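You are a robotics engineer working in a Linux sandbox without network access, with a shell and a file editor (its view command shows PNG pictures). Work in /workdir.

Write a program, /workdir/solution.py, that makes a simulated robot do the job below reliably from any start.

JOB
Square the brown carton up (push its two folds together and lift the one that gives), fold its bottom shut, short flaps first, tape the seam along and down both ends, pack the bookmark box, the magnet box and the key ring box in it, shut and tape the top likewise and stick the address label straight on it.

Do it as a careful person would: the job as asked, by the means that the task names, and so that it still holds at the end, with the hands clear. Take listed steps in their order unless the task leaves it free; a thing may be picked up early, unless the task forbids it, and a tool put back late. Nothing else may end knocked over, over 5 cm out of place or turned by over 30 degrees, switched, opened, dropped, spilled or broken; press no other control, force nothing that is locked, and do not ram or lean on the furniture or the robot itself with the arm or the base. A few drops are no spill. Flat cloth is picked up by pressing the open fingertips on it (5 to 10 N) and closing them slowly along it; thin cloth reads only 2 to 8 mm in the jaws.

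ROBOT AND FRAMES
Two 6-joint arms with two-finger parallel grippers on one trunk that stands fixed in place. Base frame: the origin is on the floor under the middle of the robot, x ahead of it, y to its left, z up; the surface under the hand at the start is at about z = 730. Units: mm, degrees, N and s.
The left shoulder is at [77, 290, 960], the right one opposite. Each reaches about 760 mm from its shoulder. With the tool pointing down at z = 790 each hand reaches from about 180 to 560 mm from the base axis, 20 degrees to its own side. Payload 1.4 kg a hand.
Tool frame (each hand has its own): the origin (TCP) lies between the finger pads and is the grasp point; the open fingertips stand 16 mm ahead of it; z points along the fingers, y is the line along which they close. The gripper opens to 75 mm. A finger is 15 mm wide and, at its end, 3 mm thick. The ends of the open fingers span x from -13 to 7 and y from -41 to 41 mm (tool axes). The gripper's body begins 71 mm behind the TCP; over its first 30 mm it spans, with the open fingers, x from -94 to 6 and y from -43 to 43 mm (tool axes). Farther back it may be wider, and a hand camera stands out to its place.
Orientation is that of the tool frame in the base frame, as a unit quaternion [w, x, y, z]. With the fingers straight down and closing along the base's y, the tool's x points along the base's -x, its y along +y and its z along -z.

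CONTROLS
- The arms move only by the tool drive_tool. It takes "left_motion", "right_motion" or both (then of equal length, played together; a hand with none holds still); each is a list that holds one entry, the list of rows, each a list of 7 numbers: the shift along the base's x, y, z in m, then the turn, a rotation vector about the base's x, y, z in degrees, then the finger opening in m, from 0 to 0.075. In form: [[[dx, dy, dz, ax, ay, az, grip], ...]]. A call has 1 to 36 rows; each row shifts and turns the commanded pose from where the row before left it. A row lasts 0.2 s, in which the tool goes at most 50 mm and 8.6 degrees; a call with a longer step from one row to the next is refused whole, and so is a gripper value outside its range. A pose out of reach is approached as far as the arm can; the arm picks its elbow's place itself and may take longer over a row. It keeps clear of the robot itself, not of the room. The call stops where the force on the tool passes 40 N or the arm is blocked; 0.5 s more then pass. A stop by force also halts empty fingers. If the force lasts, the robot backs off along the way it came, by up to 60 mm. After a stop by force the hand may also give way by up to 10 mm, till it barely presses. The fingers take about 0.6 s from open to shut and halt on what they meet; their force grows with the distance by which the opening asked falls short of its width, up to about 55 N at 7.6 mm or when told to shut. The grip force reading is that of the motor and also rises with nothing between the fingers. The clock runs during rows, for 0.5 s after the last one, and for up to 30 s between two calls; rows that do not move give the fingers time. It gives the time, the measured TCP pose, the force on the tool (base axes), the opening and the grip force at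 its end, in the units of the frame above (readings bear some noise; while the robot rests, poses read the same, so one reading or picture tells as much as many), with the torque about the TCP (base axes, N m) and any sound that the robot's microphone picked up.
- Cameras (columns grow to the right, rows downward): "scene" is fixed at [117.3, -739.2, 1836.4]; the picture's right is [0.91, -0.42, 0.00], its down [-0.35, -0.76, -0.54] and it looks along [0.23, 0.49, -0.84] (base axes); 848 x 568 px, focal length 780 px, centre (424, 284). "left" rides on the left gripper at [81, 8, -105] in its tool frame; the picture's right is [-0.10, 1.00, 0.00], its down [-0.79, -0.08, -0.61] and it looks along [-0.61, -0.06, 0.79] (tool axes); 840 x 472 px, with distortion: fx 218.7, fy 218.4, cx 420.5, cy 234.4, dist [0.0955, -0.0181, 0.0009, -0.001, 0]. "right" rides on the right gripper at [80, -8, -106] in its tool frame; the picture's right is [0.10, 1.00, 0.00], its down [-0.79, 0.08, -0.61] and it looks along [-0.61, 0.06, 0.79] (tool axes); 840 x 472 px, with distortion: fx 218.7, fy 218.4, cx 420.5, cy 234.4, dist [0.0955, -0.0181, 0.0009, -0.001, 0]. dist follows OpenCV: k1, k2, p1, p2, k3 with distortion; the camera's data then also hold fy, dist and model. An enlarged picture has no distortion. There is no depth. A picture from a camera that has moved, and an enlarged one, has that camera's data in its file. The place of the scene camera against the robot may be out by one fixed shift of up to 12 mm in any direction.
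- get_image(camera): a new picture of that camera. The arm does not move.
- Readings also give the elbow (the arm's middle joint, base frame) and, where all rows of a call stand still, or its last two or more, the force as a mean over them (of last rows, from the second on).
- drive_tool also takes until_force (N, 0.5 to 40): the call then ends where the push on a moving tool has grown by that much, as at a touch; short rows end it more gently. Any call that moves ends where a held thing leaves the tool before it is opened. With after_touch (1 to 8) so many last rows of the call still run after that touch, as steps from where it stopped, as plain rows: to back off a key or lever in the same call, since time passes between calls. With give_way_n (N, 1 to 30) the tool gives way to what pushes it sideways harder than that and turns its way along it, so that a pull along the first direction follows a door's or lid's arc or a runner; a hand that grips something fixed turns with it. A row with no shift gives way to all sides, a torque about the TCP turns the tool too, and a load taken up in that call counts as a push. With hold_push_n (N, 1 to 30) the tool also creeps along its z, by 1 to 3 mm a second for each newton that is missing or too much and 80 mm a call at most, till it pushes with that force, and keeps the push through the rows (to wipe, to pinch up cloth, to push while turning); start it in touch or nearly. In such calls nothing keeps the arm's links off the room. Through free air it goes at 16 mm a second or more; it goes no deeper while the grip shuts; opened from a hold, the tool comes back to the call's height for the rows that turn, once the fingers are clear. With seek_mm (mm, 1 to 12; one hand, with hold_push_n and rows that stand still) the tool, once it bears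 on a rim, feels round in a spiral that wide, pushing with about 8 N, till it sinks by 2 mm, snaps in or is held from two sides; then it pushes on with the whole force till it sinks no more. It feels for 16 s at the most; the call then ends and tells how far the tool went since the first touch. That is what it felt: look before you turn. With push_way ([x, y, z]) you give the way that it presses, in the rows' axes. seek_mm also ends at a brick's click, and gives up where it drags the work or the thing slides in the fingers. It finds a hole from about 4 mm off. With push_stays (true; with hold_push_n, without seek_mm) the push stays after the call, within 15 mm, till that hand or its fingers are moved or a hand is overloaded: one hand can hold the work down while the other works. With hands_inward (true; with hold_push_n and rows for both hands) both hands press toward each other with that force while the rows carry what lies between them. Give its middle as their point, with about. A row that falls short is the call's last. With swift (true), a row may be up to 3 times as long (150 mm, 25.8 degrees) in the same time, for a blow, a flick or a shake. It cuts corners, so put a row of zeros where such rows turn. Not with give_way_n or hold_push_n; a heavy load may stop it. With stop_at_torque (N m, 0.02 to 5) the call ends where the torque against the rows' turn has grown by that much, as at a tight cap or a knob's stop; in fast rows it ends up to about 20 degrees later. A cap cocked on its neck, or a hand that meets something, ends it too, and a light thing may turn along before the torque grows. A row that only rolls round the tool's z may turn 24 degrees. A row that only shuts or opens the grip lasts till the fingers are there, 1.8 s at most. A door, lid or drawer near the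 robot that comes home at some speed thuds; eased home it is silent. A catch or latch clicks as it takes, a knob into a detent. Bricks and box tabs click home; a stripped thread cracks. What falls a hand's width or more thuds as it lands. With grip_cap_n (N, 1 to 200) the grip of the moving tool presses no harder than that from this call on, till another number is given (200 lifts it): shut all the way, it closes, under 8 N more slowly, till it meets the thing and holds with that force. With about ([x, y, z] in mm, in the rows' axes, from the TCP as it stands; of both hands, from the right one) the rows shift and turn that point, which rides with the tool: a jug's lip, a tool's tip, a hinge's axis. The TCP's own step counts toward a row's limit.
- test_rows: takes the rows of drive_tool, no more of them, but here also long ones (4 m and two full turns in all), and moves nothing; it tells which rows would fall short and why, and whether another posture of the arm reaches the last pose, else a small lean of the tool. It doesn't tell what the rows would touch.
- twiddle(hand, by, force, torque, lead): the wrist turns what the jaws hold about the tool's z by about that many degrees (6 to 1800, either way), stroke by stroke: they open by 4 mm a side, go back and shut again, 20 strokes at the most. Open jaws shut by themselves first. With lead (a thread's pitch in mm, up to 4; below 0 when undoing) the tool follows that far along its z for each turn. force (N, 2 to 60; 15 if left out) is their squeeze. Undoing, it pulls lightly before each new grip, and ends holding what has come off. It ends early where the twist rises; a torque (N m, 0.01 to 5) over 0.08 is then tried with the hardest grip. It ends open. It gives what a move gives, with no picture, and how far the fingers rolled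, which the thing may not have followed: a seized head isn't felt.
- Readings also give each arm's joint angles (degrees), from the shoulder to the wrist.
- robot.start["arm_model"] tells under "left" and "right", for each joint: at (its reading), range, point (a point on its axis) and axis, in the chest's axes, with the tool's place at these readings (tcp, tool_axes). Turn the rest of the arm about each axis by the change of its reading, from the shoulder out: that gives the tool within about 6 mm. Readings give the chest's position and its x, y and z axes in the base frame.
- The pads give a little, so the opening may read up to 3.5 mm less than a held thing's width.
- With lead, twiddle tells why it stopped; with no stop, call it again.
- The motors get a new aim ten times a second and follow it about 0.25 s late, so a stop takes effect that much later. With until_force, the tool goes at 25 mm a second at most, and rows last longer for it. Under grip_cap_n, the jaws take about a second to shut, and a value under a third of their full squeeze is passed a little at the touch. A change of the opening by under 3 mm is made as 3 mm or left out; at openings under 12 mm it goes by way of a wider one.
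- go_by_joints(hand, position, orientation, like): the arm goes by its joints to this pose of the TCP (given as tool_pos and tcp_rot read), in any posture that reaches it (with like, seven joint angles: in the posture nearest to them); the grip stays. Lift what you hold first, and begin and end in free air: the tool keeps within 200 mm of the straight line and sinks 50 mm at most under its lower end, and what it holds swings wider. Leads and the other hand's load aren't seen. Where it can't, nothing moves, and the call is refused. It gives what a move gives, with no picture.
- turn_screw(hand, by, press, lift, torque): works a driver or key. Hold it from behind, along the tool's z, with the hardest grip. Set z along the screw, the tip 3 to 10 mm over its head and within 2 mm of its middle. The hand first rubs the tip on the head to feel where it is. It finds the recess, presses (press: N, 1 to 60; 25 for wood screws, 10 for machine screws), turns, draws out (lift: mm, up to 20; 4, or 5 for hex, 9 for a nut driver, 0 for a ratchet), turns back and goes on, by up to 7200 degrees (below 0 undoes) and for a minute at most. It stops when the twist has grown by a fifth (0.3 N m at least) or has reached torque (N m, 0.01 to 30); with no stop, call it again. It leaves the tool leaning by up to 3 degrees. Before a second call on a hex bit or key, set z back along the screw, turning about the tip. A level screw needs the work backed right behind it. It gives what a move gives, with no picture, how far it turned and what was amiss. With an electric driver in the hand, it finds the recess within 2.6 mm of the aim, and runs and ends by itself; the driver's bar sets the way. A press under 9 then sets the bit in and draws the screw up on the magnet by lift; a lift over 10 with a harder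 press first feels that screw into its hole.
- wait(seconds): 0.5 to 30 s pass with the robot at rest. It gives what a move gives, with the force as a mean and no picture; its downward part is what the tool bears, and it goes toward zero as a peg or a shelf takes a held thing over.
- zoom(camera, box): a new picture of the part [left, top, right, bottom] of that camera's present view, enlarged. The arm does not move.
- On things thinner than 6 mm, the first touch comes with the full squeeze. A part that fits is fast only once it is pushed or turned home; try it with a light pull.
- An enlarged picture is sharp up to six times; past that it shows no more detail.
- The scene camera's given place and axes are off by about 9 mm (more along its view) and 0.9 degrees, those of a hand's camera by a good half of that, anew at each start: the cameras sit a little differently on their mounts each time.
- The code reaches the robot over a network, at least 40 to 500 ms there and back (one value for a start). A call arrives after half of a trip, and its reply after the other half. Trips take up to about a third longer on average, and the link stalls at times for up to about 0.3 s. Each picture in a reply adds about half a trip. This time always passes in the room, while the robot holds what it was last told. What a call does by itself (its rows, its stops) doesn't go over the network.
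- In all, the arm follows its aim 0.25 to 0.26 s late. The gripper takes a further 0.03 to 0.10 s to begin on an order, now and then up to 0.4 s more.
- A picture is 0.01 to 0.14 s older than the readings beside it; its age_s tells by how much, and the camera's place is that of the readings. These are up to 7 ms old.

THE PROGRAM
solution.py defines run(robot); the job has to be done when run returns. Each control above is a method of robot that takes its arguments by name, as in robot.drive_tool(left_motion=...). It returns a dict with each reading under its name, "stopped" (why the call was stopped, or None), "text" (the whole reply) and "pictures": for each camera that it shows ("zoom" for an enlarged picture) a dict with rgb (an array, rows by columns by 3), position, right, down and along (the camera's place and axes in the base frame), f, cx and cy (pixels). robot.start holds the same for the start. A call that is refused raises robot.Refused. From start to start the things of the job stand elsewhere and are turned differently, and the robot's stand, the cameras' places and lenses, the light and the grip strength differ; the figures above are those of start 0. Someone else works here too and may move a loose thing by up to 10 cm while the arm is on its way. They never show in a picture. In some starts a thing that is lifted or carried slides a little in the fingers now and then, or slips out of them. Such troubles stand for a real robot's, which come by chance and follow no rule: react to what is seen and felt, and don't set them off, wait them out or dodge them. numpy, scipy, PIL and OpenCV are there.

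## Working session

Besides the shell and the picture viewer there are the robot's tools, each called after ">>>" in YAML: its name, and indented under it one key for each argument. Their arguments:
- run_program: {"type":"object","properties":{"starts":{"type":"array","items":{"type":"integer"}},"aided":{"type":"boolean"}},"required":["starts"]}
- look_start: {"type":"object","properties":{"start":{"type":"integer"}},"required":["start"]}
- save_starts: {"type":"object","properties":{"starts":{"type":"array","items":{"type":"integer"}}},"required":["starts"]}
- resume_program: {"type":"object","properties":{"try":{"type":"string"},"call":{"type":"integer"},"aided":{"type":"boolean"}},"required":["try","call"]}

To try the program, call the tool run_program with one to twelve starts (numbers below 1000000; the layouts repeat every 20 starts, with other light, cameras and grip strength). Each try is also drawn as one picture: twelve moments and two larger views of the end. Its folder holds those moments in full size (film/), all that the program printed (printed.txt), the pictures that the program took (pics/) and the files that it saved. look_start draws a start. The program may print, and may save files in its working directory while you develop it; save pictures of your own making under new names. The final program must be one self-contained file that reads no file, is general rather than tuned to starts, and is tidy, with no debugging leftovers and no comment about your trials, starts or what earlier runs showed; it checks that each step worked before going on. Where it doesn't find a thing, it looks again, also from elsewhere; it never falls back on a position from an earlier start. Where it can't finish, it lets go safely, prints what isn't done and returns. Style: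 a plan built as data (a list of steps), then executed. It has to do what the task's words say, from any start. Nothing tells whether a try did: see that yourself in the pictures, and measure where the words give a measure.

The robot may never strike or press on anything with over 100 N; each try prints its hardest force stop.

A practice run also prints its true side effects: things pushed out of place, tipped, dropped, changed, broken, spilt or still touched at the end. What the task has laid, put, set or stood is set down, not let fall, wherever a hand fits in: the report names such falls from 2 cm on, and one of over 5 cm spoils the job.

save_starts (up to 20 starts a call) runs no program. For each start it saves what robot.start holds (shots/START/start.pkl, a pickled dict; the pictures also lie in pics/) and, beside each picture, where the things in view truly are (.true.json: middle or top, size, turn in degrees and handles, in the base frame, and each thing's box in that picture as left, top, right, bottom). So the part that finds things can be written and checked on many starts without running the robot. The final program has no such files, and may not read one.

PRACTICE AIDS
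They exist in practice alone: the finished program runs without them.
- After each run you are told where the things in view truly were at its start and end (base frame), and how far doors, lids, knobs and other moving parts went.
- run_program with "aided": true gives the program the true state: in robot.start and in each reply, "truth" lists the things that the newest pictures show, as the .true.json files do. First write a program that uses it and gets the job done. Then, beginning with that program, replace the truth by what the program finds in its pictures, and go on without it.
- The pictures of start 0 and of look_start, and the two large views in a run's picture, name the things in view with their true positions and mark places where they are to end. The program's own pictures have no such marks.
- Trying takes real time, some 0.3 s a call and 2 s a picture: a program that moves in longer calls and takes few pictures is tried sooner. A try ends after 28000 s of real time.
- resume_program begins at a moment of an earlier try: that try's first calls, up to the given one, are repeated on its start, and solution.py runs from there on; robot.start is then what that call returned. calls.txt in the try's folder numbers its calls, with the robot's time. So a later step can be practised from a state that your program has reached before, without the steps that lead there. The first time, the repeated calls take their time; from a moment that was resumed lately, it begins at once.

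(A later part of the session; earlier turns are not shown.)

```bash
cd /workdir/dev; python3 - <<'E'
s=open('kin.py').read()
s=s.replace("""def rv(v): return Rot.from_rotvec(np.radians(np.asarray(v,float))).as_matrix()
def Rz(a): return rv([0,0,a])
def Ry(a): return rv([0,a,0])
def Rx(a): return rv([a,0,0])""","""import cv2, math
def rv(v): return cv2.Rodrigues(np.radians(np.asarray(v,float)))[0]
def cs(a): return math.cos(math.radians(a)),math.sin(math.radians(a))
def Rz(a): c,s=cs(a); return np.array([[c,-s,0],[s,c,0],[0,0,1]])
def Ry(a): c,s=cs(a); return np.array([[c,0,s],[0,1,0],[-s,0,c]])
def Rx(a): c,s=cs(a); return np.array([[1,0,0],[0,c,-s],[0,s,c]])""")
open('kin.py','w').write(s)
s=open('c3.py').read()
a=s.index('def hull'); b=s.index('def slack')
s=s[:a]+'''_FIN=np.array([[x,1.5+(16-z)*.11,z,1.5+(16-z)*.11] for z in range(13,-72,-8) for x in np.arange(4,-13-(16-z)*.93,-9.)])
_BODY=np.array([[x,y,-86,15] for x in(-80,-56,-32,-8) for y in(-29,0,29)]+[[45,0,-108,10],[20,0,-108,10],[-44,0,-125,38]],float)
def hull(h,p,R,g,q):
    F=_FIN+[0,g/2,0,0]
    L=np.vstack([F,F*[1,-1,1,1],_BODY,[81,8 if h=='left' else -8,-105,20]]); L[:,:3]=L[:,:3]@R.T+p
    _,e,w4,w5,_=fk(h,q,True)[2]
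    A=[[*w5,40],[*w4,45],[*(w4+w5)/2,42]]+[[*(e+(w4-e)*t),38] for t in(0,.25,.5,.75)]
    return np.vstack([L,A])
'''+s[b:]
open('c3.py','w').write(s)
E
cat > c5.py <<'E'
def stand_path(c0,R0,th,ends,spot,yaw1,a,ga,m,side,n=6):
    """hand poses and tube poses for raising the tube by its upper flap"""
    s=V(0,-np.cos(np.radians(th)),np.sin(np.radians(th))); pin=V(-ends[0]+20,a,0)+81.7*s
    z=Rz(ga)@V(1,0,0); Rt=frame(z,side*np.cross([0,0,1],z))
    yaw0=np.degrees(np.arctan2(R0[1,0],R0[0,0])); p0=c0+R0@pin; R1=Rz(yaw1)@Ry(90); p1=V(*spot,0)+R1@pin; o=[]
    for t in np.linspace(0,1,n+1):
        Y=Rz(yaw0+(yaw1-yaw0)*t); R=Y@Ry(90*t); p=p0+(p1-p0)*t; p[2]=730+lowest(R,th,ends)+(R@pin)[2]
        o.append((p,Y@Ry(max(90*t,m))@Rt,p-R@pin,R))
    return o
def stand_plan(h,c0,R0,th,ends,spot,yaw1,m,obs=()):
    best=(-1e9,); TB=tube_boxes(c0,R0,th,ends)
    for a in(-50,0,50):
        for ga in range(-60,61,15):
            for side in(1,-1):
                P=stand_path(c0,R0,th,ends,spot,yaw1,a,ga,m,side); p,R=P[0][:2]; q,k=ik(h,p,R)
                if q is None or k<best[0]: continue
                k=min(k,slack(h,p-45*R[:,2],R,75,obs),*[10+2*gap_to(hull(h,p,R,75,q),B) for B in TB])
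                for p,R,_,_ in P:
                    if k<best[0]: break
                    k=min(k,slack(h,p,R,20,obs))
                if k>best[0]: best=(k,a,ga,side)
    return best
E
cat > g4.py <<'E'
exec(open('kin.py').read().split("if __name__")[0]); V=lambda *a:np.array(a,float); exec(open('c3.py').read()); exec(open('c5.py').read())
for th in(60,85):
  for cx,cy in((370,-60),(370,-160),(370,-260),(440,-90),(440,-220),(510,-120),(510,-220)):
    c0=V(cx,cy-80*np.cos(np.radians(th)),732+81.7*np.sin(np.radians(th)))
    print(th,cx,cy,*[f'{h[0]}{m}/{y}:'+'%.0f,%d,%d,%d'%(r) for h in('left','right') for m in(15,30,45) for y in(0,35) for r in[stand_plan(h,c0,np.eye(3),th,(131,131),(370,-100),y,m)] if r[0]>3])
E
time python3 g4.py
```

```text
60 370 -60 l45/0:11,0,-45,1 l45/35:11,0,-45,1 r45/0:11,0,15,-1 r45/35:9,-50,-30,-1
60 370 -160 l45/0:11,0,-45,1 l45/35:11,0,-45,1 r45/0:11,-50,30,1 r45/35:9,-50,-30,-1
60 370 -260 l45/0:11,0,-45,1 l45/35:11,0,-45,1 r30/0:3,-50,30,1 r45/0:14,-50,30,1 r45/35:4,0,-30,-1
60 440 -90 l30/0:34,50,-45,1 l30/35:34,50,-30,1 l45/0:37,50,-45,1 l45/35:41,50,-45,1 r30/0:9,50,15,-1 r30/35:9,-50,-30,-1 r45/0:12,50,30,-1 r45/35:9,-50,-30,-1
60 440 -220 l30/0:36,50,-60,1 l30/35:36,50,-60,1 l45/0:43,50,-60,1 l45/35:43,50,-60,1 r30/0:14,0,30,1 r30/35:5,-50,-30,-1 r45/0:21,0,30,1 r45/35:9,-50,-30,-1
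60 510 -120 l15/0:21,50,-45,1 l15/35:21,50,-45,1 l30/0:37,50,-45,1 l30/35:44,50,-45,1 l45/0:43,50,-60,1 l45/35:43,50,-60,1 r15/35:9,-50,-30,-1 r30/0:10,0,30,1 r30/35:9,-50,-30,-1 r45/0:21,0,30,1 r45/35:9,-50,-30,-1
60 510 -220 l15/0:27,50,-45,1 l15/35:27,50,-45,1 l30/0:41,50,-60,1 l30/35:56,50,-45,1 l45/0:43,50,-60,1 l45/35:43,50,-60,1 r15/0:3,50,30,1 r15/35:4,0,-30,-1 r30/0:16,0,30,1 r30/35:9,-50,-30,-1 r45/0:21,0,30,1 r45/35:9,-50,-30,-1
85 370 -60 l45/0:22,0,-45,1 l45/35:28,0,-30,1 r45/0:19,50,30,-1 r45/35:3,-50,-30,-1
85 370 -160 l45/0:26,50,-60,1 l45/35:28,0,-30,1 r45/0:9,50,30,-1 r45/35:3,-50,-30,-1
85 370 -260 l45/0:26,50,-60,1 l45/35:28,50,-30,1 r45/0:17,-50,30,1 r45/35:3,-50,-30,-1
85 440 -90 l15/0:10,0,-45,1 l15/35:13,50,-30,1 l30/0:22,50,-45,1 l30/35:34,50,-30,1 l45/0:30,50,-45,1 l45/35:39,50,-30,1 r15/0:5,0,15,-1 r15/35:3,-50,-30,-1 r30/0:12,50,30,-1 r30/35:3,-50,-30,-1 r45/0:19,50,30,-1 r45/35:3,-50,-30,-1
85 440 -220 l15/0:10,50,-45,1 l15/35:13,0,-30,1 l30/0:37,50,-45,1 l30/35:42,50,-45,1 l45/0:40,50,-60,1 l45/35:44,50,-60,1 r15/35:3,-50,-30,-1 r30/0:4,0,30,1 r30/35:3,-50,-30,-1 r45/0:17,-50,30,1 r45/35:3,-50,-30,-1
85 510 -120 l15/0:16,50,-45,1 l15/35:29,0,-30,1 l30/0:36,50,-45,1 l30/35:37,50,-30,1 l45/0:38,50,-60,1 l45/35:41,50,-45,1 r15/0:6,50,30,-1 r15/35:3,-50,-30,-1 r30/0:15,50,30,-1 r30/35:3,-50,-30,-1 r45/0:21,-50,45,-1 r45/35:3,-50,-30,-1
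85 510 -220 l15/0:30,50,-45,1 l15/35:36,50,-30,1 l30/0:37,50,-60,1 l30/35:52,50,-45,1 l45/0:40,50,-60,1 l45/35:44,50,-60,1 r15/35:3,-50,-30,-1 r30/0:15,0,30,1 r30/35:3,-50,-30,-1 r45/0:19,50,30,-1 r45/35:3,-50,-30,-1
real	0m6.979s
user	0m7.137s
sys	0m0.040s
```

```bash
cd /workdir/dev; cat >> c5.py <<'E'
def stand(b,spot,yaw1,a=20,ga=-45,m=45):
    c0,R0,th=carton(b); P=stand_path(c0,R0,th,(131,131),spot,yaw1,a,ga,m,1); p,R=P[0][:2]; h='left'
    b.go({h:(p-90*R[:,2]+[0,0,30],R,75)},{h:(p-45*R[:,2],)},{h:(p+[0,0,5],)},tag='at flap')
    b.go({h:(p+[0,0,12],None,0),'n':5},grip_cap_n=10,tag='pinch'); b.look()
    for i,(p,R,c,Rc) in enumerate(P[1:]):
        b.go({h:(p+[0,0,12 if i<5 else 15],R,0)},v=15,grip_cap_n=10 if i<2 else 30,tag='raise'); cc,RR,_=carton(b); print('   err',cc-c,rotvec(RR@Rc.T))
        if np.linalg.norm(cc-c)>60: b.look(); raise RuntimeError('lost')
    b.look(); shift(b,h,[0,0,-12],v=4,tag='down'); b.go({h:(None,None,40)},lax=True); shift(b,h,[0,0,50],tag='free'); print(carton(b))
E
cat > t16.py <<'E'
def run(robot):
    b=Bot(robot); b.look('left');b.look('right');b.look(); b.show('start')
    b.go(dict(right=(b.cmd['right'][0]+[0,-20,80],)),dict(right=(V(400,-400,990),tool(30,20),40)))
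    b.go(dict(left=(V(320,150,1000),)))
    stand(b,(400,-100),0); b.look()
E
./mk c1.py c3.py c4.py c5.py t16.py; sed -n 30,40p ../runs/016_start7/calls.txt | cut -c1-100; ./dry 016_start7 -1
```

```text
30 54.2 s drive_tool
31 55.6 s drive_tool
32 55.8 s get_image
33 57.9 s drive_tool
34 59.6 s drive_tool
35 61.2 s drive_tool
36 64.8 s wait
37 85.5 s wait
38 85.6 s get_image
39 85.9 s get_image
DRY FAIL RuntimeError('unreachable None right 7 (6, (array([-13.2,  34.7,  52.6,  93.7,  63.5, -27.9]), np.float64(-5.735498068611776))) [ 432.1 -329.9 1017. ]') [36, 284, 87]
```

>>> resume_program:
  try: "016_start7"
  call: 35
  aided: true

```text
start 7: the program crashed; ended at 62 s after 3 calls; force stops 0; side effects: none; picture: runs/026_start7/film.png
truly, at the start (base frame, mm): brown carton middle [443.0, -89.0, 732.0], turned -87.0 degrees; bookmark box middle [459.0, 279.0, 742.0], turned 51.0 degrees; brown carton inside top [399.0, -92.0, 813.0], turned -87.0 degrees; magnet box middle [523.0, 127.0, 746.0], turned 24.0 degrees; key ring box middle [373.0, 126.0, 744.0], turned -145.0 degrees; address label middle [695.0, 114.0, 805.0], turned -94.0 degrees; brown carton left bottom flap middle [354.0, -64.0, 738.0], turned to 0.0 degrees (shut 90.0, open 0.0); brown carton front bottom flap middle [352.0, -94.0, 732.0], turned to 0.0 degrees (shut 90.0, open 0.0); brown carton left wall middle [441.0, -59.0, 738.0], turned to 2.0 degrees (shut 90.0, open 0.0); brown carton back bottom flap middle [361.0, -254.0, 741.0], turned to 0.0 degrees (shut 90.0, open 0.0); brown carton right bottom flap middle [367.0, -284.0, 735.0], turned to -0.0 degrees (shut 90.0, open 0.0); brown carton back wall middle [452.0, -249.0, 741.0], turned to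 178.0 degrees (shut 90.0, open 0.0); brown carton left top flap middle [529.0, -54.0, 738.0], turned to 0.0 degrees (shut 90.0, open 0.0); brown carton front top flap middle [534.0, -84.0, 732.0], turned to 0.0 degrees (shut 90.0, open 0.0); brown carton right wall middle [454.0, -279.0, 735.0], turned to 2.0 degrees (shut 90.0, open 0.0); chipboard gift tag middle [170.0, 690.0, 761.0], turned 6.0 degrees
truly, at the end (base frame, mm): brown carton middle [449.0, -72.0, 732.0], turned -87.0 degrees; bookmark box middle [459.0, 279.0, 742.0], turned 51.0 degrees; brown carton inside top [405.0, -75.0, 813.0], turned -87.0 degrees; magnet box middle [523.0, 127.0, 746.0], turned 24.0 degrees; key ring box middle [373.0, 126.0, 744.0], turned -145.0 degrees; address label middle [695.0, 114.0, 805.0], turned -94.0 degrees; brown carton back wall middle [453.0, -147.0, 877.0], turned to 118.0 degrees (shut 90.0, open 0.0); brown carton right wall middle [456.0, -221.0, 804.0], turned to 62.0 degrees (shut 90.0, open 0.0); brown carton back bottom flap middle [362.0, -152.0, 877.0], turned to -0.1 degrees (shut 90.0, open 0.0); brown carton back top flap middle [544.0, -143.0, 877.0], turned to 0.0 degrees (shut 90.0, open 0.0); brown carton right bottom flap middle [369.0, -225.0, 803.0], turned to -0.0 degrees (shut 90.0, open 0.0); brown carton right top flap middle [544.0, -217.0, 803.0], turned to -0.0 degrees (shut 90.0, open 0.0); brown carton left wall middle [446.0, 2.0, 805.0], turned to 62.0 degrees (shut 90.0, open 0.0); brown carton left top flap middle [533.0, 6.0, 805.0], turned to 0.0 degrees (shut 90.0, open 0.0); brown carton left bottom flap middle [358.0, -2.0, 805.0], turned to 0.1 degrees (shut 90.0, open 0.0); brown carton front bottom flap middle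 [358.0, -77.0, 732.0], turned to 0.0 degrees (shut 90.0, open 0.0)
truly, parts that move: brown carton left bottom flap turns from 90 (shut) to 0 (open) degrees: 0 at the start, 0 to 0.1 on the way, 0.1 at the end; brown carton front bottom flap turns from 90 (shut) to 0 (open) degrees: 0 at the start, 0 to 0 on the way, 0 at the end; brown carton left wall turns from 90 (shut) to 0 (open) degrees: 2 at the start, 2 to 62 on the way, 62 at the end; brown carton back bottom flap turns from 90 (shut) to 0 (open) degrees: 0 at the start, -0.1 to 0 on the way, -0.1 at the end; brown carton right bottom flap turns from 90 (shut) to 0 (open) degrees: -0 at the start, -0 to -0 on the way, -0 at the end; brown carton back wall turns from 90 (shut) to 0 (open) degrees: 178 at the start, 118 to 178 on the way, 118 at the end; brown carton left top flap turns from 90 (shut) to 0 (open) degrees: 0 at the start, 0 to 0 on the way, 0 at the end; brown carton front top flap turns from 90 (shut) to 0 (open) degrees: 0 at the start, 0 to 0 on the way, 0 at the end
Traceback (most recent call last):
  File "solution.py", line 284, in run
    b.go(dict(right=(b.cmd['right'][0]+[0,-20,80],)),dict(right=(V(400,-400,990),tool(30,20),40)))
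    ~~~~^^^^^^^^^^^^^^^^^^^^^^^^^^^^^^^^^^^^^^^^^^^^^^^^^^^^^^^^^^^^^^^^^^^^^^^^^^^^^^^^^^^^^^^^^^
  File "solution.py", line 87, in go
    if bad: raise RuntimeError(f'unreachable {tag} {h} {len(bad)} {bad[-1]} {seq[h][bad[-1][0]][0]}')
            ^^^^^^^^^^^^^^^^^^^^^^^^^^^^^^^^^^^^^^^^^^^^^^^^^^^^^^^^^^^^^^^^^^^^^^^^^^^^^^^^^^^^^^^^^
RuntimeError: unreachable None right 7 (6, (array([-13.2,  34.7,  52.7,  93.7,  63.5, -27.9]), np.float64(-5.714851489909847))) [ 432.  -329.9 1017. ]
```

```bash
cd /workdir; dev/L 200
```

```text
#3 start t=61 L[445.2 187.4 910.7] F[-0.7  0.1 -0.7] g0 R[ 456.  -257.3  957.3] F[-2.9  0.2 -0.9] g18 in[405, -75, 813] y-87 w62 b:0,-0,0,-0 t:0,-0,?,0
```

```bash
cd /workdir/dev; cat >> lib.py <<'E'
def travel(b,tag=None,**goal):
    """straight in joint space"""
    Q={}
    for h,t in goal.items():
        q1,m=ik(h,t[0],t[1])
        if m<0: raise RuntimeError(f'unreachable goal {tag} {h} {t[0]} {q1}')
        q0,m=ik(h,*b.cmd[h]); q0=np.clip(q0,LIM[:,0]+.5,LIM[:,1]-.5); Q[h]=(q0,q1,t[2] if len(t)>2 else None)
    n=1
    while any(np.linalg.norm(A[0]-B[0])>45 or np.linalg.norm(rotvec(A[1]@B[1].T))>8.3 for h,(q0,q1,g) in Q.items() for i in range(n) for A,B in[(fk(h,q0+(q1-q0)*i/n),fk(h,q0+(q1-q0)*(i+1)/n))]): n+=1
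    b.go(*[{h:(*fk(h,q0+(q1-q0)*i/n),g) for h,(q0,q1,g) in Q.items()} for i in range(1,n+1)],v=49,w=8.5,tag=tag)
PARK={'left':(V(330,330,1060),tool(0,25)),'right':(V(330,-400,1060),tool(0,25))}
E
sed -i "s/b.go({h:(p-90\*R\[:,2\]+\[0,0,30\],R,75)},{h:(p-45/travel(b,left=(p-90*R[:,2]+[0,0,30],R,75)); b.go({h:(p-45/" c5.py
cat > t16.py <<'E'
def run(robot):
    b=Bot(robot); b.look('left');b.look('right');b.look(); b.show('start')
    shift(b,'right',[-10,-20,20]); travel(b,**PARK)
    stand(b,(400,-100),0); b.look()
E
./mk c1.py c3.py c4.py c5.py t16.py;  ./dry 016_start7 -1
```

```text
DRY FAIL RuntimeError('unreachable None right 2 (1, (array([-10.7,  43.9,  53.4,  92.7,  51.3, -16.5]), np.float64(-4.715306667569621))) [ 446.2 -277.3  977.3]') [36, 295, 142, 87]
```

```bash
cd /workdir/dev; sed -i "s/shift(b,'right',\[-10,-20,20\]); //" t16.py; ./mk c1.py c3.py c4.py c5.py t16.py;  ./dry 016_start7 -1
```

```text
DRY FAIL RuntimeError('lost') [36, 296, 291]
```

```bash
cd /workdir/dev; sed -i "s/if np.linalg.norm(cc-c)>60:/if not DRY and np.linalg.norm(cc-c)>60:/" c5.py; ./mk c1.py c3.py c4.py c5.py t16.py;  ./dry 016_start7 -1
```

```text
DRY FAIL RuntimeError('unreachable raise left 1 (2, (None, np.float64(-13.537287877209772))) [ 472.1 -118.4  987. ]') [36, 296, 290, 87]
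```

>>> resume_program:
  try: "016_start7"
  call: 35
  aided: true

```text
start 7: the program crashed; ended at 79 s after 13 calls; force stops 0; side effects: order carton back bottom is still touched; picture: runs/027_start7/film.png
truly, at the start (base frame, mm): brown carton middle [443.0, -89.0, 732.0], turned -87.0 degrees; bookmark box middle [459.0, 279.0, 742.0], turned 51.0 degrees; brown carton inside top [399.0, -92.0, 813.0], turned -87.0 degrees; magnet box middle [523.0, 127.0, 746.0], turned 24.0 degrees; key ring box middle [373.0, 126.0, 744.0], turned -145.0 degrees; address label middle [695.0, 114.0, 805.0], turned -94.0 degrees; brown carton left bottom flap middle [354.0, -64.0, 738.0], turned to 0.0 degrees (shut 90.0, open 0.0); brown carton front bottom flap middle [352.0, -94.0, 732.0], turned to 0.0 degrees (shut 90.0, open 0.0); brown carton left wall middle [441.0, -59.0, 738.0], turned to 2.0 degrees (shut 90.0, open 0.0); brown carton back bottom flap middle [361.0, -254.0, 741.0], turned to 0.0 degrees (shut 90.0, open 0.0); brown carton right bottom flap middle [367.0, -284.0, 735.0], turned to -0.0 degrees (shut 90.0, open 0.0); brown carton back wall middle [452.0, -249.0, 741.0], turned to 178.0 degrees (shut 90.0, open 0.0); brown carton left top flap middle [529.0, -54.0, 738.0], turned to 0.0 degrees (shut 90.0, open 0.0); brown carton front top flap middle [534.0, -84.0, 732.0], turned to 0.0 degrees (shut 90.0, open 0.0); brown carton right wall middle [454.0, -279.0, 735.0], turned to 2.0 degrees (shut 90.0, open 0.0); chipboard gift tag middle [170.0, 690.0, 761.0], turned 6.0 degrees
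truly, at the end (base frame, mm): brown carton middle [404.0, -54.0, 845.0], turned -93.0 degrees; bookmark box middle [459.0, 279.0, 742.0], turned 51.0 degrees; brown carton inside top [456.0, -56.0, 922.0], turned -93.0 degrees; magnet box middle [523.0, 127.0, 746.0], turned 24.0 degrees; key ring box middle [373.0, 126.0, 744.0], turned -145.0 degrees; address label middle [695.0, 114.0, 805.0], turned -94.0 degrees; brown carton back bottom flap middle [475.0, -153.0, 990.0], turned to -4.4 degrees (shut 90.0, open 0.0); brown carton right bottom flap middle [412.0, -213.0, 956.0], turned to -0.0 degrees (shut 90.0, open 0.0); brown carton back wall middle [514.0, -157.0, 908.0], turned to 127.6 degrees (shut 90.0, open 0.0); brown carton left bottom flap middle [427.0, 10.0, 952.0], turned to 0.1 degrees (shut 90.0, open 0.0); brown carton front bottom flap middle [362.0, -50.0, 927.0], turned to 0.0 degrees (shut 90.0, open 0.0); brown carton right wall middle [452.0, -217.0, 879.0], turned to 52.4 degrees (shut 90.0, open 0.0); brown carton left wall middle [467.0, 6.0, 874.0], turned to 52.4 degrees (shut 90.0, open 0.0); brown carton back top flap middle [556.0, -161.0, 826.0], turned to 0.0 degrees (shut 90.0, open 0.0); brown carton right top flap middle [491.0, -221.0, 801.0], turned to 0.2 degrees (shut 90.0, open 0.0); brown carton left top flap middle [507.0, 2.0, 797.0], turned to -2.1 degrees (shut 90.0, open 0.0)
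truly, parts that move: brown carton left bottom flap turns from 90 (shut) to 0 (open) degrees: 0 at the start, 0 to 0.1 on the way, 0.1 at the end; brown carton front bottom flap turns from 90 (shut) to 0 (open) degrees: 0 at the start, 0 to 0 on the way, 0 at the end; brown carton left wall turns from 90 (shut) to 0 (open) degrees: 2 at the start, 2 to 62.1 on the way, 52.4 at the end; brown carton back bottom flap turns from 90 (shut) to 0 (open) degrees: 0 at the start, -5.5 to 0 on the way, -4.4 at the end; brown carton right bottom flap turns from 90 (shut) to 0 (open) degrees: -0 at the start, -0 to -0 on the way, -0 at the end; brown carton back wall turns from 90 (shut) to 0 (open) degrees: 178 at the start, 117.9 to 178 on the way, 127.6 at the end; brown carton left top flap turns from 90 (shut) to 0 (open) degrees: 0 at the start, -2.1 to 0 on the way, -2.1 at the end; brown carton front top flap turns from 90 (shut) to 0 (open) degrees: 0 at the start, 0 to 0 on the way, 0 at the end
Traceback (most recent call last):
  File "solution.py", line 296, in run
    stand(b,(400,-100),0); b.look()
    ~~~~~^^^^^^^^^^^^^^^^
  File "solution.py", line 290, in stand
    b.go({h:(p+[0,0,12 if i<5 else 15],R,0)},v=15,grip_cap_n=10 if i<2 else 30,tag='raise'); cc,RR,_=carton(b); print('   err',cc-c,rotvec(RR@Rc.T))
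    ~~~~^^^^^^^^^^^^^^^^^^^^^^^^^^^^^^^^^^^^^^^^^^^^^^^^^^^^^^^^^^^^^^^^^^^^^^^^^^^^^^^^^^^
  File "solution.py", line 87, in go
    if bad: raise RuntimeError(f'unreachable {tag} {h} {len(bad)} {bad[-1]} {seq[h][bad[-1][0]][0]}')
            ^^^^^^^^^^^^^^^^^^^^^^^^^^^^^^^^^^^^^^^^^^^^^^^^^^^^^^^^^^^^^^^^^^^^^^^^^^^^^^^^^^^^^^^^^
RuntimeError: unreachable raise left 1 (2, (None, np.float64(-13.537287877209772))) [ 472.1 -118.4  987. ]
```

```bash
cd /workdir; dev/L 200
```

```text
#3 start t=61 L[445.2 187.4 910.7] F[-0.7  0.1 -0.7] g0 R[ 456.  -257.3  957.3] F[-2.9  0.2 -0.9] g18 in[405, -75, 813] y-87 w62 b:0,-0,0,-0 t:0,-0,?,0
#6 at flap t=69 L[ 341.3 -131.2  880. ] F[-0.3  1.   0.2] g75 in[405, -75, 813] y-87 w62 b:0,-0,0,-0 t:0,-0,?,0
#7 pinch t=71 L[ 340.9 -133.2  887.5] F[ 0.6 -0.8 -0.6] g54 in[405, -75, 813] y-87 w62 b:0,-0,0,-0 t:0,-0,?,0
#9 raise t=73 L[ 361.6 -130.3  943.1] F[-0.5 -0.7 -0.4] g18 in[421, -74, 851] y-88 w62 b:0,-0,0,-1 t:0,-0,?,0
   err [13.4 -0.8 -3. ] [ 0.2 -1.7 -0.1]
#10 raise t=74 L[ 385.8 -128.5  988.9] F[ 0.7 -0.4 -2.1] g6 in[425, -68, 883] y-89 w59 b:0,-0,0,-6 t:0,0,?,0
   err [14.8  0.4 -7.3] [ 0.2 -1.4 -0.7]
#11 raise t=76 L[ 407.7 -123.9 1015.9] F[-1.   0.8 -0.6] g3 in[428, -64, 908] y-90 w59 b:0,-0,0,-2 t:-1,0,?,0
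   err [20.4  2.2 -4.7] [ 0.4 -2.8 -1. ]
#12 raise t=77 L[ 432.6 -122.6 1029. ] F[-1.3  1.3 -1.9] g3 in[434, -62, 918] y-91 w59 b:0,-0,0,-4 t:-1,0,?,0
   err [30.8  2.1 -3.8] [-0.1 -7.7 -1.7]
#13 raise t=79 L[ 462.  -127.4 1027.4] F[-1.7  0.2  2.4] g3 in[456, -56, 922] y-93 w52 b:0,-0,0,-4 t:-2,0,?,0
   err [50.3 -2.7  0.9] [ -1.8 -12.4  -3.7]
```

```bash
cd /workdir/dev; python3 - <<'E'
s=open('c5.py').read()
s=s[:s.index('def stand(b')]+'''def stand(b,spot,yaw1,a=40,ga=-45,m=45):
    c0,R0,th=carton(b); P=stand_path(c0,R0,th,(131,131),spot,yaw1,a,ga,m,1); p,R=P[0][:2]; h='left'
    travel(b,left=(p-90*R[:,2]+[0,0,30],R,75)); b.go({h:(p-45*R[:,2],)},{h:(p+[5,0,5],)},tag='at flap')
    b.go({h:(p+[5,0,12],None,0),'n':7},grip_cap_n=10,tag='pinch')
    for i,(p,R,c,Rc) in enumerate(P[1:]):
        b.go({h:(p+[0,0,(12,20,30,32,28,22)[i]],R,0)},v=15,grip_cap_n=10 if i<2 else 30,tag='raise'); cc,RR,_=carton(b); print('   err',cc-c,rotvec(RR@Rc.T))
        if not DRY and np.linalg.norm(cc-c)>70: b.look(); raise RuntimeError('lost')
    b.look(); shift(b,h,[0,0,-20],v=4,tag='down'); b.go({h:(None,None,40)},lax=True); b.go({h:(b.cmd[h][0]+[0,0,40],Rz(yaw1)@Ry(-15)@Rz(-yaw1)@R)},tag='free'); print(carton(b))
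'''
open('c5.py','w').write(s)
E
sed -i 's/(400,-100),0/(380,-90),35/' t16.py; ./mk c1.py c3.py c4.py c5.py t16.py;  ./dry 016_start7 -1
```

```text
dry ok
```

>>> resume_program:
  try: "016_start7"
  call: 35
  aided: true

```text
start 7: the program crashed; ended at 75 s after 10 calls; force stops 0; side effects: none; picture: runs/028_start7/film.png
truly, at the start (base frame, mm): brown carton middle [443.0, -89.0, 732.0], turned -87.0 degrees; bookmark box middle [459.0, 279.0, 742.0], turned 51.0 degrees; brown carton inside top [399.0, -92.0, 813.0], turned -87.0 degrees; magnet box middle [523.0, 127.0, 746.0], turned 24.0 degrees; key ring box middle [373.0, 126.0, 744.0], turned -145.0 degrees; address label middle [695.0, 114.0, 805.0], turned -94.0 degrees; brown carton left bottom flap middle [354.0, -64.0, 738.0], turned to 0.0 degrees (shut 90.0, open 0.0); brown carton front bottom flap middle [352.0, -94.0, 732.0], turned to 0.0 degrees (shut 90.0, open 0.0); brown carton left wall middle [441.0, -59.0, 738.0], turned to 2.0 degrees (shut 90.0, open 0.0); brown carton back bottom flap middle [361.0, -254.0, 741.0], turned to 0.0 degrees (shut 90.0, open 0.0); brown carton right bottom flap middle [367.0, -284.0, 735.0], turned to -0.0 degrees (shut 90.0, open 0.0); brown carton back wall middle [452.0, -249.0, 741.0], turned to 178.0 degrees (shut 90.0, open 0.0); brown carton left top flap middle [529.0, -54.0, 738.0], turned to 0.0 degrees (shut 90.0, open 0.0); brown carton front top flap middle [534.0, -84.0, 732.0], turned to 0.0 degrees (shut 90.0, open 0.0); brown carton right wall middle [454.0, -279.0, 735.0], turned to 2.0 degrees (shut 90.0, open 0.0); chipboard gift tag middle [170.0, 690.0, 761.0], turned 6.0 degrees
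truly, at the end (base frame, mm): brown carton middle [485.0, -72.0, 732.0], turned -85.0 degrees; bookmark box middle [459.0, 279.0, 742.0], turned 51.0 degrees; magnet box middle [523.0, 127.0, 746.0], turned 24.0 degrees; key ring box middle [373.0, 126.0, 744.0], turned -145.0 degrees; address label middle [695.0, 114.0, 805.0], turned -94.0 degrees; brown carton back bottom flap middle [402.0, -165.0, 871.0], turned to -0.6 degrees (shut 90.0, open 0.0); brown carton back wall middle [493.0, -156.0, 871.0], turned to 122.2 degrees (shut 90.0, open 0.0); brown carton left bottom flap middle [391.0, -11.0, 802.0], turned to 0.1 degrees (shut 90.0, open 0.0); brown carton left wall middle [479.0, -3.0, 802.0], turned to 57.8 degrees (shut 90.0, open 0.0); brown carton right bottom flap middle [412.0, -233.0, 800.0], turned to -0.1 degrees (shut 90.0, open 0.0); brown carton back top flap middle [584.0, -148.0, 871.0], turned to 0.1 degrees (shut 90.0, open 0.0); brown carton front bottom flap middle [394.0, -80.0, 733.0], turned to 1.2 degrees (shut 90.0, open 0.0); brown carton right wall middle [499.0, -225.0, 800.0], turned to 57.8 degrees (shut 90.0, open 0.0); brown carton left top flap middle [566.0, 5.0, 802.0], turned to 0.0 degrees (shut 90.0, open 0.0); brown carton right top flap middle [586.0, -217.0, 800.0], turned to -0.0 degrees (shut 90.0, open 0.0); brown carton front top flap middle [576.0, -63.0, 733.0], turned to 1.1 degrees (shut 90.0, open 0.0)
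truly, parts that move: brown carton left bottom flap turns from 90 (shut) to 0 (open) degrees: 0 at the start, 0 to 0.1 on the way, 0.1 at the end; brown carton front bottom flap turns from 90 (shut) to 0 (open) degrees: 0 at the start, 0 to 1.2 on the way, 1.2 at the end; brown carton left wall turns from 90 (shut) to 0 (open) degrees: 2 at the start, 2 to 62.3 on the way, 57.8 at the end; brown carton back bottom flap turns from 90 (shut) to 0 (open) degrees: 0 at the start, -1.3 to 0 on the way, -0.6 at the end; brown carton right bottom flap turns from 90 (shut) to 0 (open) degrees: -0 at the start, -0.1 to -0 on the way, -0.1 at the end; brown carton back wall turns from 90 (shut) to 0 (open) degrees: 178 at the start, 117.7 to 178 on the way, 122.2 at the end; brown carton left top flap turns from 90 (shut) to 0 (open) degrees: 0 at the start, 0 to 0 on the way, 0 at the end; brown carton front top flap turns from 90 (shut) to 0 (open) degrees: 0 at the start, 0 to 1.1 on the way, 1.1 at the end
Traceback (most recent call last):
  File "solution.py", line 296, in run
    stand(b,(380,-90),35); b.look()
    ~~~~~^^^^^^^^^^^^^^^^
  File "solution.py", line 291, in stand
    if not DRY and np.linalg.norm(cc-c)>70: b.look(); raise RuntimeError('lost')
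                                                      ^^^^^^^^^^^^^^^^^^^^^^^^^^
RuntimeError: lost
```

```bash
cd /workdir; dev/L 200; cat dev/mont.py; python3 dev/mont.py - pics 2 0.8 -2:
```

```text
#3 start t=61 L[445.2 187.4 910.7] F[-0.7  0.1 -0.7] g0 R[ 456.  -257.3  957.3] F[-2.9  0.2 -0.9] g18 in[405, -75, 813] y-87 w62 b:0,-0,0,-0 t:0,-0,?,0
#6 at flap t=69 L[ 344.7 -110.6  880.2] F[-1.2  1.6 -0.1] g75 in[405, -75, 813] y-87 w62 b:0,-0,0,-0 t:0,-0,0,0
#7 pinch t=71 L[ 344.7 -113.7  887. ] F[-1.2 -0.2 -0.8] g45 in[405, -75, 814] y-87 w62 b:0,-0,0,-0 t:0,-0,0,0
#8 raise t=73 L[ 355.2 -103.5  943.9] F[ 0.  -1.8 -1. ] g18 in[423, -71, 849] y-88 w62 b:0,-0,0,-1 t:0,-0,0,0
   err [ 21.2 -15.8  -5. ] [ 0.3 -2.3 -6.5]
#9 raise t=74 L[371.4 -93.2 996.2] F[-0.9  0.1 -1.5] g0 in[423, -71, 849] y-88 w58 b:0,-0,1,-1 t:0,-0,1,0
   err [ 57.5 -35.3 -58.3] [  4.9 -29.6  -8.3]
#!/usr/bin/env python3
"""mont.py [run] [film|pics] [cols] [scale] [idx...] -> w/a.png"""
import sys,glob,os
from PIL import Image,ImageDraw
a=sys.argv[1:]
run=sorted(glob.glob('/workdir/runs/*'),key=os.path.getmtime)[-1] if not a or a[0]=='-' else glob.glob(f'/workdir/runs/{a[0]}*')[0]
sub=a[1] if len(a)>1 else 'pics'; cols=int(a[2]) if len(a)>2 else 3; sc=float(a[3]) if len(a)>3 else .6
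fs=sorted(glob.glob(f'{run}/{sub}/*.png'))
if sub=='pics': fs=[f for f in fs if not os.path.basename(f).startswith('000')]
if len(a)>4:
    sel=[]
    for x in a[4:]:
        if ':' in x: sel+=fs[slice(*[int(y) if y else None for y in x.split(':')])]
        else: sel.append(fs[int(x)])
    fs=sel
W,Hh=int(848*sc),int(568*sc)
im=Image.new('RGB',(W*cols,Hh*((len(fs)+cols-1)//cols)))
for i,f in enumerate(fs):
    b=Image.open(f).convert('RGB'); k=min(W/b.width,Hh/b.height); b=b.resize((int(b.width*k),int(b.height*k)),Image.LANCZOS).point(lambda v:255*(v/255)**.8)
    ImageDraw.Draw(b).text((3,3),os.path.basename(f),fill=(255,255,0)); im.paste(b,((i%cols)*W,(i//cols)*Hh))
im.save('/workdir/w/a.png'); print(run,len(fs),im.size)
/workdir/runs/028_start7 2 (1356, 454)
```

View /workdir/w/a.png

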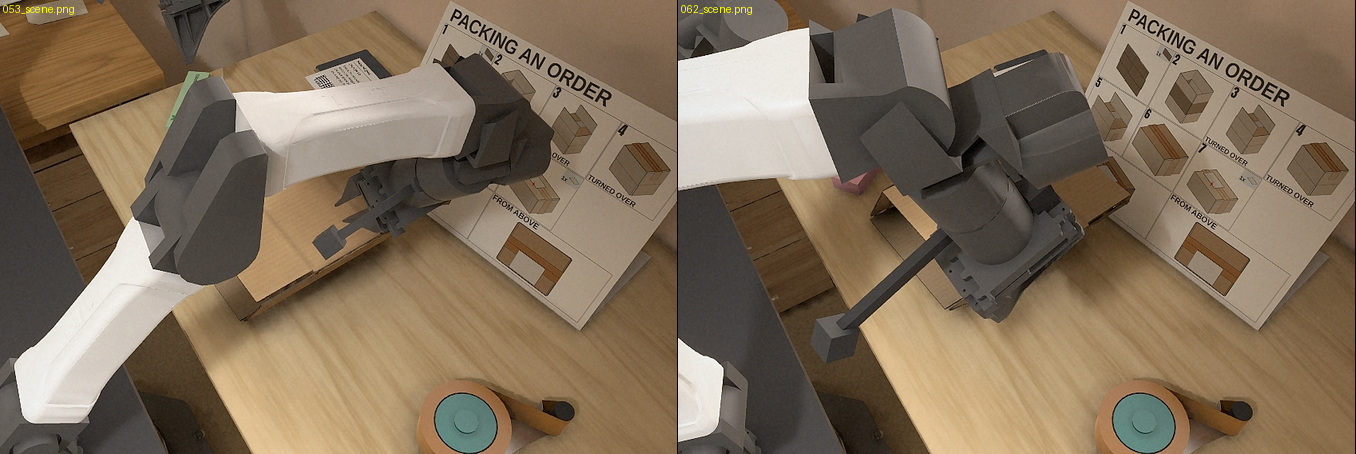

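```bash
cd /workdir/dev; sed -i "s/^PARK=.*/PARK={'left':(V(250,380,1040),tool(25,20)),'right':(V(170,-540,1020),tool(-65,20))}/" lib.py
cat > c5.py <<'E'
def stand_path(c0,R0,th,ends,spot,yaw1,a,ga,m,side=1,deep=32):
    """hand poses and tube poses for raising the tube by its upper flap"""
    s=V(0,-np.cos(np.radians(th)),np.sin(np.radians(th))); pin=V(-ends[0]+deep,a,0)+81.7*s
    z=Rz(ga)@V(1,0,0); Rt=frame(z,side*np.cross([0,0,1],z))
    yaw0=np.degrees(np.arctan2(R0[1,0],R0[0,0])); p0=c0+R0@pin; R1=Rz(yaw1)@Ry(90); p1=V(*spot,0)+R1@pin; o=[]
    for tau,k,up in((0,0,0),(10,0,2),(20,0,5),(30,0,10),(45,0,22),(60,.2,30),(75,.6,30),(90,1,20)):
        Y=Rz(yaw0+(yaw1-yaw0)*k); R=Y@Ry(tau); p=p0+(p1-p0)*tau/90; p[2]=730+lowest(R,th,ends)+(R@pin)[2]+up
        o.append((p,Y@Ry(max(tau,m))@Rt,p-R@pin,R))
    return o
def stand_plan(h,c0,R0,th,ends,spot,yaw1,m,obs=()):
    best=(-1e9,); TB=tube_boxes(c0,R0,th,ends)
    for a in(0,30,60):
        for ga in range(-60,-14,15):
            P=stand_path(c0,R0,th,ends,spot,yaw1,a,ga,m); p,R=P[0][:2]; q,k=ik(h,p,R)
            if q is None or k<best[0]: continue
            k=min(k,slack(h,p-55*R[:,2],R,60,obs),*[10+2*gap_to(hull(h,p,R,60,q),B) for B in TB])
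            for p,R,_,_ in P:
                if k<best[0]: break
                k=min(k,slack(h,p,R,20,obs))
            if k>best[0]: best=(k,a,ga)
    return best
def stand(b,spot,yaw1):
    c0,R0,th=carton(b); h='left'
    for m in(20,25,30,35,40,45,50):
        k,*G=stand_plan(h,c0,R0,th,(131,131),spot,yaw1,m)
        if k>10: break
    print('plan',m,k,G); P=stand_path(c0,R0,th,(131,131),spot,yaw1,*G,m); p,R=P[0][:2]
    travel(b,left=(p-90*R[:,2]+[0,0,20],R,62)); b.go({h:(p-55*R[:,2],)},{h:(p,)},{h:(None,None,45)},tag='at flap')
    b.go({h:(None,None,0)},grip_cap_n=7,tag='pinch')
    b.go(*[{h:(p,R,0)} for p,R,_,_ in P[1:4]],v=9,tag='raise'); cc,RR,_=carton(b); print('   err',cc-P[3][2],rotvec(RR@P[3][3].T))
    for p,R,c,Rc in P[4:]:
        b.go({h:(p,R,0)},v=15,grip_cap_n=30,tag='raise'); cc,RR,_=carton(b); print('   err',cc-c,rotvec(RR@Rc.T))
        if not DRY and np.linalg.norm(cc-c)>70: b.look(); raise RuntimeError('lost')
    b.look(); shift(b,h,[0,0,-18],v=4,tag='down'); b.go({h:(None,None,40)},lax=True); b.go({h:(b.cmd[h][0]+[0,0,55],Rz(yaw1)@Ry(-15)@Rz(-yaw1)@R)},tag='free'); print(carton(b))
E
./mk c1.py c3.py c4.py c5.py t16.py;  ./dry 016_start7 -1; grep plan /tmp/dry/log.txt
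```

```text
dry ok
plan 20 16.474769386319856 [30, -30]
```

>>> resume_program:
  try: "016_start7"
  call: 35
  aided: true

```text
start 7: the program ran to its end; ended at 89 s after 17 calls; force stops 0; side effects: none; picture: runs/029_start7/film.png
truly, at the start (base frame, mm): brown carton middle [443.0, -89.0, 732.0], turned -87.0 degrees; bookmark box middle [459.0, 279.0, 742.0], turned 51.0 degrees; brown carton inside top [399.0, -92.0, 813.0], turned -87.0 degrees; magnet box middle [523.0, 127.0, 746.0], turned 24.0 degrees; key ring box middle [373.0, 126.0, 744.0], turned -145.0 degrees; address label middle [695.0, 114.0, 805.0], turned -94.0 degrees; brown carton left bottom flap middle [354.0, -64.0, 738.0], turned to 0.0 degrees (shut 90.0, open 0.0); brown carton front bottom flap middle [352.0, -94.0, 732.0], turned to 0.0 degrees (shut 90.0, open 0.0); brown carton left wall middle [441.0, -59.0, 738.0], turned to 2.0 degrees (shut 90.0, open 0.0); brown carton back bottom flap middle [361.0, -254.0, 741.0], turned to 0.0 degrees (shut 90.0, open 0.0); brown carton right bottom flap middle [367.0, -284.0, 735.0], turned to -0.0 degrees (shut 90.0, open 0.0); brown carton back wall middle [452.0, -249.0, 741.0], turned to 178.0 degrees (shut 90.0, open 0.0); brown carton left top flap middle [529.0, -54.0, 738.0], turned to 0.0 degrees (shut 90.0, open 0.0); brown carton front top flap middle [534.0, -84.0, 732.0], turned to 0.0 degrees (shut 90.0, open 0.0); brown carton right wall middle [454.0, -279.0, 735.0], turned to 2.0 degrees (shut 90.0, open 0.0); chipboard gift tag middle [170.0, 690.0, 761.0], turned 6.0 degrees
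truly, at the end (base frame, mm): brown carton middle [304.0, -111.0, 861.0], turned -56.0 degrees; bookmark box middle [459.0, 279.0, 742.0], turned 51.0 degrees; brown carton inside top [372.0, -65.0, 906.0], turned -56.0 degrees; magnet box middle [523.0, 127.0, 746.0], turned 24.0 degrees; key ring box middle [373.0, 126.0, 744.0], turned -145.0 degrees; address label middle [695.0, 114.0, 805.0], turned -94.0 degrees; brown carton back bottom flap middle [464.0, -82.0, 953.0], turned to 1.5 degrees (shut 90.0, open 0.0); brown carton left bottom flap middle [323.0, -3.0, 949.0], turned to 0.1 degrees (shut 90.0, open 0.0); brown carton right bottom flap middle [447.0, -189.0, 949.0], turned to -0.0 degrees (shut 90.0, open 0.0); brown carton back wall middle [465.0, -81.0, 861.0], turned to 114.3 degrees (shut 90.0, open 0.0); brown carton front bottom flap middle [305.0, -111.0, 953.0], turned to 0.1 degrees (shut 90.0, open 0.0); brown carton left wall middle [323.0, -3.0, 861.0], turned to 65.7 degrees (shut 90.0, open 0.0); brown carton right wall middle [447.0, -189.0, 861.0], turned to 65.7 degrees (shut 90.0, open 0.0); brown carton back top flap middle [465.0, -81.0, 770.0], turned to 0.0 degrees (shut 90.0, open 0.0); brown carton left top flap middle [323.0, -3.0, 774.0], turned to 0.0 degrees (shut 90.0, open 0.0); brown carton right top flap middle [447.0, -189.0, 774.0], turned to 0.4 degrees (shut 90.0, open 0.0)
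truly, parts that move: brown carton left bottom flap turns from 90 (shut) to 0 (open) degrees: 0 at the start, 0 to 0.1 on the way, 0.1 at the end; brown carton front bottom flap turns from 90 (shut) to 0 (open) degrees: 0 at the start, 0 to 0.1 on the way, 0.1 at the end; brown carton left wall turns from 90 (shut) to 0 (open) degrees: 2 at the start, 2 to 68 on the way, 65.7 at the end; brown carton back bottom flap turns from 90 (shut) to 0 (open) degrees: 0 at the start, -10.8 to 1.5 on the way, 1.5 at the end; brown carton right bottom flap turns from 90 (shut) to 0 (open) degrees: -0 at the start, -0 to -0 on the way, -0 at the end; brown carton back wall turns from 90 (shut) to 0 (open) degrees: 178 at the start, 112 to 178 on the way, 114.3 at the end; brown carton left top flap turns from 90 (shut) to 0 (open) degrees: 0 at the start, 0 to 0 on the way, 0 at the end; brown carton front top flap turns from 90 (shut) to 0 (open) degrees: 0 at the start, 0 to 0 on the way, 0 at the end
```

```bash
cd /workdir; dev/L 200; python3 dev/mont.py - pics 2 0.7 -2:
```

```text
#3 start t=61 L[445.2 187.4 910.7] F[-0.7  0.1 -0.7] g0 R[ 456.  -257.3  957.3] F[-2.9  0.2 -0.9] g18 in[405, -75, 813] y-87 w62 b:0,-0,0,-0 t:0,-0,?,0
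plan 20 16.474769386319856 [30, -30]
#6 at flap t=72 L[ 353.2 -121.1  875.5] F[0.4 0.9 0.6] g44 in[405, -75, 813] y-87 w62 b:0,-0,0,-0 t:0,-0,?,0
#7 pinch t=75 L[ 354.3 -124.8  880.8] F[0.1 0.  1. ] g6 in[401, -59, 818] y-88 w53 b:0,-0,0,-11 t:0,-0,?,0
#8 raise t=78 L[382.  -98.3 977.8] F[-0.4 -1.1 -0.9] g3 in[392, -66, 888] y-88 w67 b:0,-0,0,-1 t:0,0,?,0
   err [-2.2 -6.1 -8.3] [ 1.8 -1.8 -1.2]
#9 raise t=80 L[ 398.   -86.9 1015.7] F[-0.1  1.3 -2.8] g3 in[385, -59, 925] y-88 w68 b:0,-0,0,-1 t:0,0,?,0
   err [-2.3 -7.8 -6.7] [ 1.2 -1.2 -1.6]
#10 raise t=81 L[ 413.5  -75.5 1031. ] F[-1.8  1.5 -1.8] g3 in[376, -54, 947] y-82 w68 b:0,-0,0,-1 t:0,0,?,0
   err [-0.8 -8.8 -5.3] [ 1.2 -1.7 -1. ]
#11 raise t=82 L[ 428.2  -65.1 1018.5] F[-2.   1.9 -3.5] g3 in[370, -59, 945] y-69 w68 b:0,-0,0,-1 t:0,0,?,0
   err [ 3.3 -8.  -4.6] [ 1.6 -2.3 -0.8]
#12 raise t=84 L[443.8 -54.  977.8] F[-1.8  0.9 -1.6] g3 in[373, -70, 918] y-56 w68 b:0,-0,0,-2 t:0,0,?,0
   err [ 7.  -6.  -7.5] [ 2.3 -2.8 -1. ]
#14 down t=86 L[445.  -54.8 961.3] F[ 2.  -3.2  2.4] g3 in[372, -65, 906] y-56 w66 b:0,-0,0,2 t:0,0,?,0
#16 free t=88 L[ 443.2  -56.6 1017. ] F[ 1.8 -2.5  0.1] g40 in[372, -65, 906] y-56 w66 b:0,-0,0,2 t:0,0,?,0
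(array([385., -96., 861.]), array([[-0. , -0.6,  0.8],
       [-0. ,  0.8,  0.6],
       [-1. ,  0. , -0. ]]), 65.7)
/workdir/runs/029_start7 2 (1186, 397)
```

View /workdir/w/a.png

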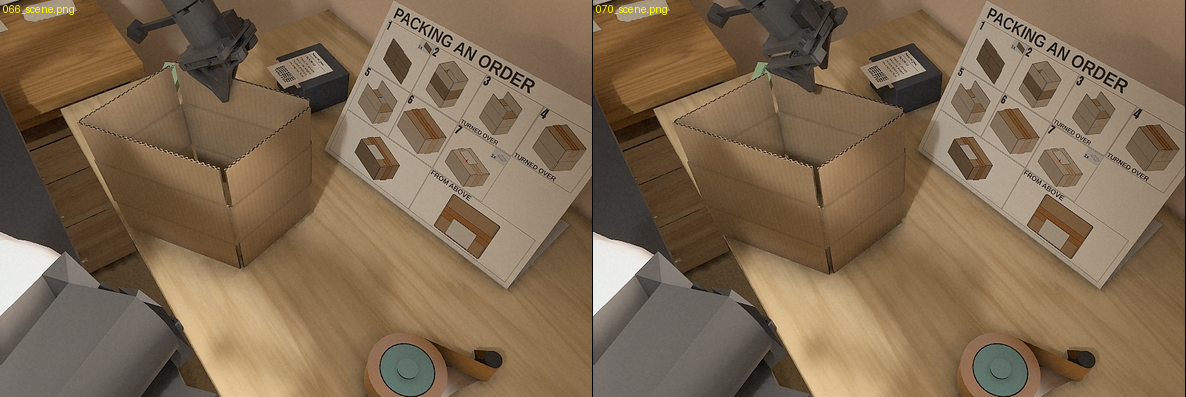

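```bash
cd /workdir/dev; cat > c6.py <<'E'
def upright(b):
    """middle of the upright carton; axes: x across (away), y along the seam (left), z up"""
    T=b.truth; l,r=V(*T['left wall']['centre']),V(*T['right wall']['centre']); d=l-r
    if d[1]<0: d=-d
    return (l+r)/2,Rz(np.degrees(np.arctan2(d[1],d[0]))-90)
def best_roll(h,pts,az,tilt,rolls=(0,10,-10,20,-20,30,-30,40,-40)):
    for r in rolls:
        R=Rz(r)@tool(az,tilt); m=min(ik(h,p-R@TIP,R)[1] for p in pts)
        if m>8: return R
    raise RuntimeError(f'no roll {h} {m}')
def fold(b,short,peak,r=60,g=50,off=0):
    c,Q=upright(b); yaw=np.degrees(np.arctan2(Q[1,0],Q[0,0])); half,top=(111.7,47) if short else (81.7,51)
    out={'left':Q[:,1] if short else Q[:,0]}; out['right']=-out['left']
    def pt(h,phi,lift):
        n=out[h]; co,si=cs(phi); return c+n*(half-r*si+lift*co)+V(0,0,top+r*co+lift*si)+np.cross([0,0,1],n)*off
    R={h:best_roll(h,[pt(h,0,40),pt(h,0,40)+[0,0,50],pt(h,90,0),pt(h,peak,0)],np.degrees(np.arctan2(-out[h][1],-out[h][0])),30) for h in H}
    at=lambda phi,lift,up=0:{h:(pt(h,phi,lift)-R[h]@TIP+[0,0,up],R[h],g) for h in H}
    travel(b,**at(0,45,50)); b.go(at(0,45),at(0,20),tag='beside')
    for a,e in((0,30),(30,60),(60,90),(90,peak)):
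        b.go(*[at(f,3) for f in np.linspace(a,e,4)[1:]],v=8,tag=f'fold{e}')
    b.look(); b.go(*[at(f,5) for f in(90,70)],at(70,5,60),v=10,tag='off'); b.wait(3); b.show('rest')
E
cat > t17.py <<'E'
def run(robot):
    b=Bot(robot); b.look('left');b.look(); b.show('start')
    fold(b,True,135); travel(b,**PARK); b.look(); b.show('x')
E
./mk c1.py c3.py c4.py c5.py c6.py t17.py;  ./dry 029_start7 -1; tail -3 ../runs/029_start7/calls.txt
```

```text
DRY FAIL RuntimeError('no roll right -3.299617359508602') [36, 320, 312, 306]
50 86.8 s drive_tool
51 88.3 s drive_tool
52 88.4 s get_image
```

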